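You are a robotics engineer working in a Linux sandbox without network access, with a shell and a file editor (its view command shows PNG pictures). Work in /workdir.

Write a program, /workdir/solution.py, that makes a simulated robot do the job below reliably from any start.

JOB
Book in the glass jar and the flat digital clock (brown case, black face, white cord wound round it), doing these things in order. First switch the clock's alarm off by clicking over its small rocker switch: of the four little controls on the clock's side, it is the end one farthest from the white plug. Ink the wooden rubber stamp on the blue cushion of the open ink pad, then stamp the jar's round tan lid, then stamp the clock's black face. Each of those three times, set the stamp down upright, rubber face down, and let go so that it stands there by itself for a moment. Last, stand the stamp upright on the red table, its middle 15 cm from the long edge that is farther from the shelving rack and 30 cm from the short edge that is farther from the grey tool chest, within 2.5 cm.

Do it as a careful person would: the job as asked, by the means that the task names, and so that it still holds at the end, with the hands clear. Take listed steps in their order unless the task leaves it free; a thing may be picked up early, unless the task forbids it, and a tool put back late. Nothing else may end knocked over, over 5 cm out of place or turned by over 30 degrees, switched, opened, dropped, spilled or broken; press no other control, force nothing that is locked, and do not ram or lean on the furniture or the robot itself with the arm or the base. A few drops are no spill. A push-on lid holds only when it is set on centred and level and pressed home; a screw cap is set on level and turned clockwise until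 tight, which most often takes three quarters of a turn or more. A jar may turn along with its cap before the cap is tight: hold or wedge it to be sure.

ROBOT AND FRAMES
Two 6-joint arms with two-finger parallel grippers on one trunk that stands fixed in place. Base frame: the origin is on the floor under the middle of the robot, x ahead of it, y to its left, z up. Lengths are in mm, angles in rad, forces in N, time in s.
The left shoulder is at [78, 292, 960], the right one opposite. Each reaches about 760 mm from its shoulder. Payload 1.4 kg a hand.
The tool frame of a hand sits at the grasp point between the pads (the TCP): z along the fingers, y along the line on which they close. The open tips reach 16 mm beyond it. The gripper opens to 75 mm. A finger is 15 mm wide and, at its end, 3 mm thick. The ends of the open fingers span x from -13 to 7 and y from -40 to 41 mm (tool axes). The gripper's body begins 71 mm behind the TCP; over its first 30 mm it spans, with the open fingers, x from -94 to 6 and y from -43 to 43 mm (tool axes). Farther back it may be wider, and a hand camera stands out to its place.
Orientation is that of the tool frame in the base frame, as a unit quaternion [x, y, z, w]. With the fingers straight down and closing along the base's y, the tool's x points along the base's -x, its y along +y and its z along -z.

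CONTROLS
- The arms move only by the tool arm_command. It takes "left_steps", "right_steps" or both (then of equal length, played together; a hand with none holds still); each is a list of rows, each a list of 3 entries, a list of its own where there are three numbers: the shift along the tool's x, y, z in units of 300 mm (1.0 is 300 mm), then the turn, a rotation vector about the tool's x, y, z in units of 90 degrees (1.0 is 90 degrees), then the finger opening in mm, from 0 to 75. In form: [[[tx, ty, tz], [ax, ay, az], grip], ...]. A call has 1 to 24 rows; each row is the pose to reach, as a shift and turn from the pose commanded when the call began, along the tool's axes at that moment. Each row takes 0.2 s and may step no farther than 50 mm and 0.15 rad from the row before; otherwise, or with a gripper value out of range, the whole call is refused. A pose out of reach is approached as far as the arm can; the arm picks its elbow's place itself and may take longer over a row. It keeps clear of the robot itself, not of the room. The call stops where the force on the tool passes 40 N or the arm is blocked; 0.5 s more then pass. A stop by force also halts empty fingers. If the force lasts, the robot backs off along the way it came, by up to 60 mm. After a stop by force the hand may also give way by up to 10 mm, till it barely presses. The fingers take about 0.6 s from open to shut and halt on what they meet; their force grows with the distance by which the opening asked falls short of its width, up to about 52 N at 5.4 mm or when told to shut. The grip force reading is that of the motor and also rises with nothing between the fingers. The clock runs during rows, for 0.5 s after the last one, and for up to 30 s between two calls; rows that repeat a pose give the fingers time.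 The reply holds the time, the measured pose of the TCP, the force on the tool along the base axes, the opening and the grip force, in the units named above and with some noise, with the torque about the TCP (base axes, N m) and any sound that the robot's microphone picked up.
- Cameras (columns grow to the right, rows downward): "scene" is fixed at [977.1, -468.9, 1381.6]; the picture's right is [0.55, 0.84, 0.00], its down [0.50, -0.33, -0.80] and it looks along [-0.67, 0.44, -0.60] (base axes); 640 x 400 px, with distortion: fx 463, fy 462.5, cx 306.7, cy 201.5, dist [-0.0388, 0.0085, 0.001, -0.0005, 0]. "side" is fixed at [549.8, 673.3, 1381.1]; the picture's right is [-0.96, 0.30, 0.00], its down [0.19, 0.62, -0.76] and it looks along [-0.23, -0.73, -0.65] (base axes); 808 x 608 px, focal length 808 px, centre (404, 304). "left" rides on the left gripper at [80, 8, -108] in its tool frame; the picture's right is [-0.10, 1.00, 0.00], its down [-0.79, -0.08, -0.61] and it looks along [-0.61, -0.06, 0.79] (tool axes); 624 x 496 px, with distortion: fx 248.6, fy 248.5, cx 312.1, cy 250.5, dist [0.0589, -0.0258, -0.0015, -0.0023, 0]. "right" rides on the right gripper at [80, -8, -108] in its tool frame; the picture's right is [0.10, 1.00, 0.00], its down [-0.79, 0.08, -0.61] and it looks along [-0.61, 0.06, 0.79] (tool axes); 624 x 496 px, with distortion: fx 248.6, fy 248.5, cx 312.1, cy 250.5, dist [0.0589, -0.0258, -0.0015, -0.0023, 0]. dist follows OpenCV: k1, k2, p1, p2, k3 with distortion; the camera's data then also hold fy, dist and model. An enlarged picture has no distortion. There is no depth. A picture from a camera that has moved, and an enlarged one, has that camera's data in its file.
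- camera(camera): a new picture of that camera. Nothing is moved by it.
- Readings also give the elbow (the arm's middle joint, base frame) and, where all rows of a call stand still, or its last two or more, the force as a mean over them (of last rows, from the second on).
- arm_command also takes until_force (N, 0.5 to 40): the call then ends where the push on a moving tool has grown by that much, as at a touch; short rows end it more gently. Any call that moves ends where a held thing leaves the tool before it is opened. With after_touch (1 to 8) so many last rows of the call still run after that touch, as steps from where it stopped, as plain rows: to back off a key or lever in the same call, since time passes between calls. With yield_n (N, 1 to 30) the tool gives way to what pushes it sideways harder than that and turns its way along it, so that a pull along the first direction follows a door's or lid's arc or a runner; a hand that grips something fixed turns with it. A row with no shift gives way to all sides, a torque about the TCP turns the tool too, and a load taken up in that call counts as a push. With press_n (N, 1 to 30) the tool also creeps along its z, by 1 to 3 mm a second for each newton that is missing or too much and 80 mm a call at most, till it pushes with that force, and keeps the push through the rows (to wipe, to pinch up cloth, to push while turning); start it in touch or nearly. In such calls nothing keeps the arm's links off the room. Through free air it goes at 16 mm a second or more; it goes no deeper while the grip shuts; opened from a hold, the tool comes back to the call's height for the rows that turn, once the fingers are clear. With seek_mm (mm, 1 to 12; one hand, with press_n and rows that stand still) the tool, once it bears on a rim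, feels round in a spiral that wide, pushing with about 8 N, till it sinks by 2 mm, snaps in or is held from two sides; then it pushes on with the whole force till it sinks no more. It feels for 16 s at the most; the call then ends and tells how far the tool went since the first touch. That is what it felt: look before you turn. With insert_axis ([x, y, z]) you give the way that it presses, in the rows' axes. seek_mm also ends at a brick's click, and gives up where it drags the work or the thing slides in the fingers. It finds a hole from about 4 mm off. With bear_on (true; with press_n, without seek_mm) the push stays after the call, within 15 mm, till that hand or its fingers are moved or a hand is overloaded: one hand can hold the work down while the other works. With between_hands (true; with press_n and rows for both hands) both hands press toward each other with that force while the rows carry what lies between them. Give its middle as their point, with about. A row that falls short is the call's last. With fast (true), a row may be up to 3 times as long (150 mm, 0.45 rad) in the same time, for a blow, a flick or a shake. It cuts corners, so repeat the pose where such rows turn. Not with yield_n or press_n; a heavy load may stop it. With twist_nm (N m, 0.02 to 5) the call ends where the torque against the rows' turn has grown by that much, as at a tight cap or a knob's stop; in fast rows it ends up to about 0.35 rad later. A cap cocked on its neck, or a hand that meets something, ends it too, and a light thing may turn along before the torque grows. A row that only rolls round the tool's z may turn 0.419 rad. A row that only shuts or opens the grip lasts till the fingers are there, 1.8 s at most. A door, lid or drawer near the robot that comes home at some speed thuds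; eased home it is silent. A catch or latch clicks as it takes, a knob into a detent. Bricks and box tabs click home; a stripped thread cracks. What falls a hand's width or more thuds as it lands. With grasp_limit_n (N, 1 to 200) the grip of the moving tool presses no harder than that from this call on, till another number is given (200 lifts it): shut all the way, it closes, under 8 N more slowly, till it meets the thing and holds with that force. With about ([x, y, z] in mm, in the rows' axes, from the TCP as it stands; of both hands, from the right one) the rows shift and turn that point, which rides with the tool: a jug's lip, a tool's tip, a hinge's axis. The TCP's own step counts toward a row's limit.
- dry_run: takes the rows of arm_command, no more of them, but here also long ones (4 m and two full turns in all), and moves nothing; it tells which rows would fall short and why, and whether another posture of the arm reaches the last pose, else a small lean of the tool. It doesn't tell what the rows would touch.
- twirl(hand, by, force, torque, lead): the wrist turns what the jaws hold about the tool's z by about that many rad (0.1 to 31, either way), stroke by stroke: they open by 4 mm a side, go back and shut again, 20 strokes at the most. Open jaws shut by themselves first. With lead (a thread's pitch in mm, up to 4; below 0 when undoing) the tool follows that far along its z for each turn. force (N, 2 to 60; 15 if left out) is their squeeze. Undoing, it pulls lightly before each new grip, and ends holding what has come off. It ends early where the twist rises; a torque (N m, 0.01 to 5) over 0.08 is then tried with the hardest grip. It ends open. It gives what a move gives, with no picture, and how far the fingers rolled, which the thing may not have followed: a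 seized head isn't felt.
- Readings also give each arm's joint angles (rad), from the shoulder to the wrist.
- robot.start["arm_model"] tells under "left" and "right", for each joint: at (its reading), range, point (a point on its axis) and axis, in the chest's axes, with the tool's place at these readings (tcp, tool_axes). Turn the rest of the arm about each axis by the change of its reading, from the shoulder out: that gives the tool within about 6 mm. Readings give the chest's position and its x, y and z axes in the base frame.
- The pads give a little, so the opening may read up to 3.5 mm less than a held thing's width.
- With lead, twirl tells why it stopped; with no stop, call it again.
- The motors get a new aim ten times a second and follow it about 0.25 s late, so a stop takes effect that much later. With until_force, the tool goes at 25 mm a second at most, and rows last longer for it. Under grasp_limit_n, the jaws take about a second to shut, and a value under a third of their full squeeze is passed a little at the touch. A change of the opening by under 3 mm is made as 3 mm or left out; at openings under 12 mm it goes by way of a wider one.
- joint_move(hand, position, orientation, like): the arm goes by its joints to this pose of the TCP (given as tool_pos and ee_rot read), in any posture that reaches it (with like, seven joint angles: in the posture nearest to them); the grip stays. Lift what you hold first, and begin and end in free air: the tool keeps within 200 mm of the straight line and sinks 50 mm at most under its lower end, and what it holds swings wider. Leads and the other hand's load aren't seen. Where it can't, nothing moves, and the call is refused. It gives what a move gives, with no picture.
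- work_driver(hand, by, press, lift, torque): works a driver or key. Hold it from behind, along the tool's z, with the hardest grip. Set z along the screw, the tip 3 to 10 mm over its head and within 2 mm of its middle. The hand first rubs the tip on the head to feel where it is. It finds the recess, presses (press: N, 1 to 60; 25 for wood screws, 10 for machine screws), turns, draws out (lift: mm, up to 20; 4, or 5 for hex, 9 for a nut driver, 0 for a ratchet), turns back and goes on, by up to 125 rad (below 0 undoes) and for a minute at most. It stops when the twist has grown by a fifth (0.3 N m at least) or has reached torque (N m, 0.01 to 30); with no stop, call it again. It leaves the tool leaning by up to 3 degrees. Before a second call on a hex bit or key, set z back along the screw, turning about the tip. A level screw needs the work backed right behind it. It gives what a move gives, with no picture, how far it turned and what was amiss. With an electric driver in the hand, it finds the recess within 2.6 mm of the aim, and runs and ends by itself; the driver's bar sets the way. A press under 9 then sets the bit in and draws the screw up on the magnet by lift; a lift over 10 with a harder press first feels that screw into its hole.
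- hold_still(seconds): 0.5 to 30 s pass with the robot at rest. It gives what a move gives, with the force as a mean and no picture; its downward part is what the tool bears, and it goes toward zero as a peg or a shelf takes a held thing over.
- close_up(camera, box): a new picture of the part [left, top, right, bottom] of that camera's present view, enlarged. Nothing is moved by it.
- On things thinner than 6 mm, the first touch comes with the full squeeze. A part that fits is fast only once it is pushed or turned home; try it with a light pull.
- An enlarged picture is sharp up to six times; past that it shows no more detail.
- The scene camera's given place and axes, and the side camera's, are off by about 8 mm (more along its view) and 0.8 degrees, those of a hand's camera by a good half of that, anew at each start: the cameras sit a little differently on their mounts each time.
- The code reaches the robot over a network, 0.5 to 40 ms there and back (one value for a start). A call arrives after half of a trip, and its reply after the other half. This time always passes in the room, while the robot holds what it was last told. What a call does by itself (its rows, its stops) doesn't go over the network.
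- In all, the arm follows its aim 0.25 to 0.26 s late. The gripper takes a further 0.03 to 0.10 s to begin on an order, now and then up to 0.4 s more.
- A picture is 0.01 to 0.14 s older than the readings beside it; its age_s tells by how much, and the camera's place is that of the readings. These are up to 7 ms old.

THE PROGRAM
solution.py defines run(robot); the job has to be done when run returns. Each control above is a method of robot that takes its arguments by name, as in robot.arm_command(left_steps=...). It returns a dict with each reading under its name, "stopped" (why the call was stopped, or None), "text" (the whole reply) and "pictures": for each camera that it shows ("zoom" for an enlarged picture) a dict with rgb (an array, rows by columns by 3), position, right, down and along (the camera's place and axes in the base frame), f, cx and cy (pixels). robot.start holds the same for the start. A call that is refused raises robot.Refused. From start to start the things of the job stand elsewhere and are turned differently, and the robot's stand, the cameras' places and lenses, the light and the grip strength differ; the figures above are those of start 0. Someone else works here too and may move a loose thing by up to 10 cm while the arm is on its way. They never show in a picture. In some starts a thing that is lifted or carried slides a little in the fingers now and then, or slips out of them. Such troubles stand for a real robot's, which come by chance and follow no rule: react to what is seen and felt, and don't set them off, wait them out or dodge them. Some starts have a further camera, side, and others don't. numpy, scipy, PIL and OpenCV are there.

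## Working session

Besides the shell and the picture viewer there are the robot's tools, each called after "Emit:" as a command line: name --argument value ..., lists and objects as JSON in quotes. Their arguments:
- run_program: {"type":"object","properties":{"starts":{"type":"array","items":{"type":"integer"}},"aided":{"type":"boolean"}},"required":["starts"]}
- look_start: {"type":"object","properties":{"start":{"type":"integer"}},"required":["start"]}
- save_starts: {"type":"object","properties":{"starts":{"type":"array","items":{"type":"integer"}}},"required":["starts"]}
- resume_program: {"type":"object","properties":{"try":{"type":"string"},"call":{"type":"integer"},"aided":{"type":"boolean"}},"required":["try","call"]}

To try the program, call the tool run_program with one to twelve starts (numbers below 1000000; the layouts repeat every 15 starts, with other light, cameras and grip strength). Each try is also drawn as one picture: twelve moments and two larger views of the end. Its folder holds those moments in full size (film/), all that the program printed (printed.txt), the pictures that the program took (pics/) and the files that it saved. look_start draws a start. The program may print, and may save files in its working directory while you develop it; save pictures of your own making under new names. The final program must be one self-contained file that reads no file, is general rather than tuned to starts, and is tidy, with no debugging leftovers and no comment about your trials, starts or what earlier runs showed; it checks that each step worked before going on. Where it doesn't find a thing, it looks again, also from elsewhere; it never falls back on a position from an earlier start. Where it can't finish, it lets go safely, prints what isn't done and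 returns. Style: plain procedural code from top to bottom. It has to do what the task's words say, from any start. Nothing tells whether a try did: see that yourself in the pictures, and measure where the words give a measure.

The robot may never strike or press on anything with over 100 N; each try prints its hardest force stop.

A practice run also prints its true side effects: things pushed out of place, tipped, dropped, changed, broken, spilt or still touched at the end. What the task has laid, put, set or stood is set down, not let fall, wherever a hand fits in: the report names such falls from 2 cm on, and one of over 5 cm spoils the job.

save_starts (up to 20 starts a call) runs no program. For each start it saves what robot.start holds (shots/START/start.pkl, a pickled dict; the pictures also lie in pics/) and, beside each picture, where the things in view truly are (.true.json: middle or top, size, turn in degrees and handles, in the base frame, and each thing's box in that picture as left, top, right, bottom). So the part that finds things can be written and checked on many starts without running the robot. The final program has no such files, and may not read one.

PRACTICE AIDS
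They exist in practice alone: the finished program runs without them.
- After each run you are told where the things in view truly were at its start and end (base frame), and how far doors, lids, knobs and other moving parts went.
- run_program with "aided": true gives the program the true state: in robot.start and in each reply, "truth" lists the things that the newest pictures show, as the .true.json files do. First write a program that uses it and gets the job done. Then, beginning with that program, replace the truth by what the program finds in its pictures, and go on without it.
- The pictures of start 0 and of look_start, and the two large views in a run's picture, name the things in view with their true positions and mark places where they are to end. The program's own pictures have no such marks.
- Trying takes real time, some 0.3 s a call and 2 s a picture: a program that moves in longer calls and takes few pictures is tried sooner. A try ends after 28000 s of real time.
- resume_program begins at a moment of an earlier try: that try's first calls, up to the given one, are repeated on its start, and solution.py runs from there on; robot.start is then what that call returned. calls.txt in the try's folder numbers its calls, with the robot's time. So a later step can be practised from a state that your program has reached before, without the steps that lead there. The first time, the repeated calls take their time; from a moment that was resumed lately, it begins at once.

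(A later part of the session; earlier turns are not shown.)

```bash
cd /workdir; cmp solution.py runs/028_start142/solution.py && echo same; python3 - <<'EOF'
import numpy as np,glob,os
from PIL import Image,ImageDraw
R={142:((1150,421),(567,289)),143:((1044,386),(457,261)),144:((1079,421),(493,277)),155:((1150,421),(563,292)),168:((1150,351),(561,231)),174:((1079,421),(493,277)),1001:((1079,421),(492,294)),2017:((1150,421),(566,287)),30033:((1150,350),(560,227)),40444:((1079,421),(492,286)),505050:((1115,386),(529,253)),777777:((1115,386),(523,261))}
W,H=200,200
im=Image.new('RGB',(8*W,6*H))
for j,(s,(t,p)) in enumerate(R.items()):
    d='runs/028_start%d'%s
    calls=[l.split() for l in open(d+'/calls.txt')]
    pics=sorted(q for q in glob.glob(d+'/pics/*.png') if not os.path.basename(q).startswith('000'))
    cams=[i for i,c in enumerate(calls) if c[3] in('camera','close_up')]
    shots=[pics[cams.index(i+1)] for i,c in enumerate(calls) if c[3]=='hold_still']
    print(s,round(float(np.linalg.norm(np.subtract(p,np.add(t,(-592,-131))))),1),'mm; set-downs',len(shots),'rocker looks',sum(c[3]=='close_up' for c in calls))
    for k,q in enumerate(shots[:4]):
        x=Image.open(q).convert('RGB').crop((220,65,420,265)).rotate(180);ImageDraw.Draw(x).text((3,3),'%d %s'%(s,['pad','jar','clock','table'][k]),fill=(255,255,0))
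        im.paste(x,((j%2*4+k)*W,j//2*H))
im.save('v/stood_c.png')
EOF
```

```text
same
142 9.1 mm; set-downs 4 rocker looks 2
143 7.8 mm; set-downs 4 rocker looks 2
144 14.3 mm; set-downs 4 rocker looks 2
155 5.4 mm; set-downs 4 rocker looks 2
168 11.4 mm; set-downs 4 rocker looks 2
174 14.3 mm; set-downs 4 rocker looks 2
1001 6.4 mm; set-downs 4 rocker looks 2
2017 8.5 mm; set-downs 4 rocker looks 2
30033 8.2 mm; set-downs 4 rocker looks 2
40444 6.4 mm; set-downs 4 rocker looks 2
505050 6.3 mm; set-downs 4 rocker looks 2
777777 6.0 mm; set-downs 4 rocker looks 2
```

View /workdir/v/stood_c.png

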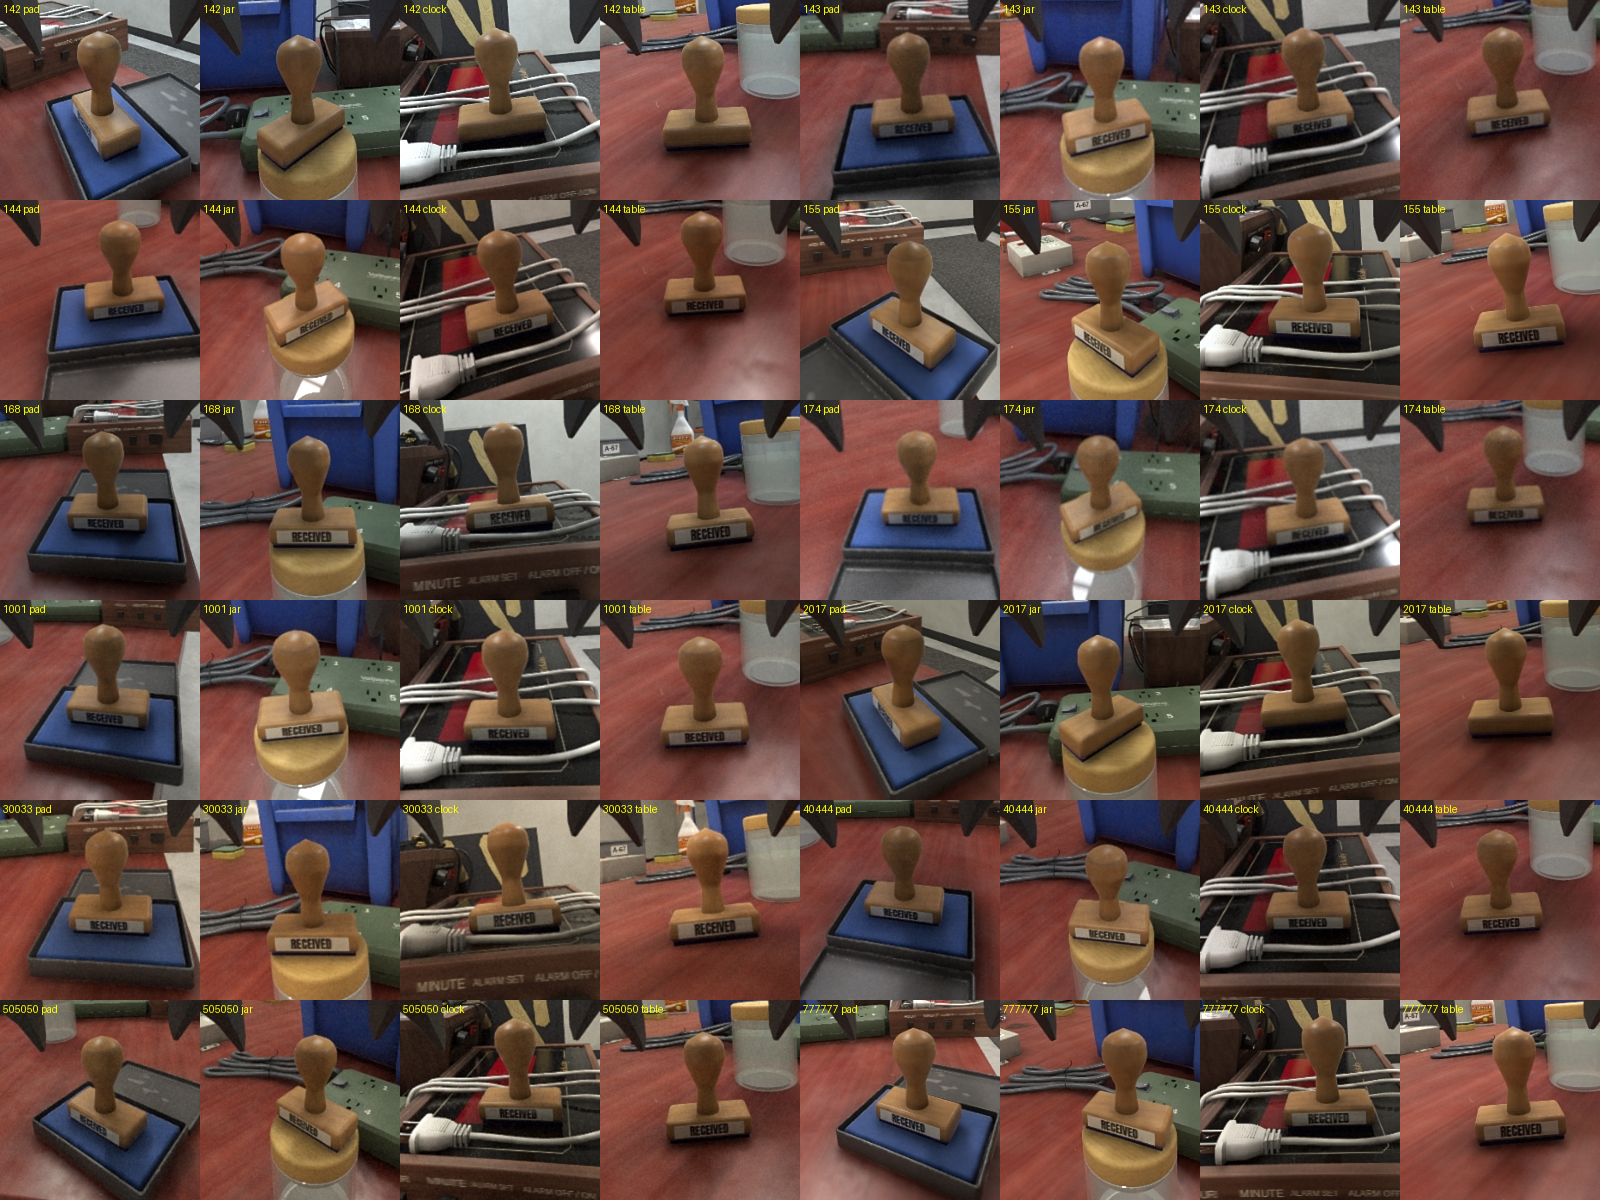

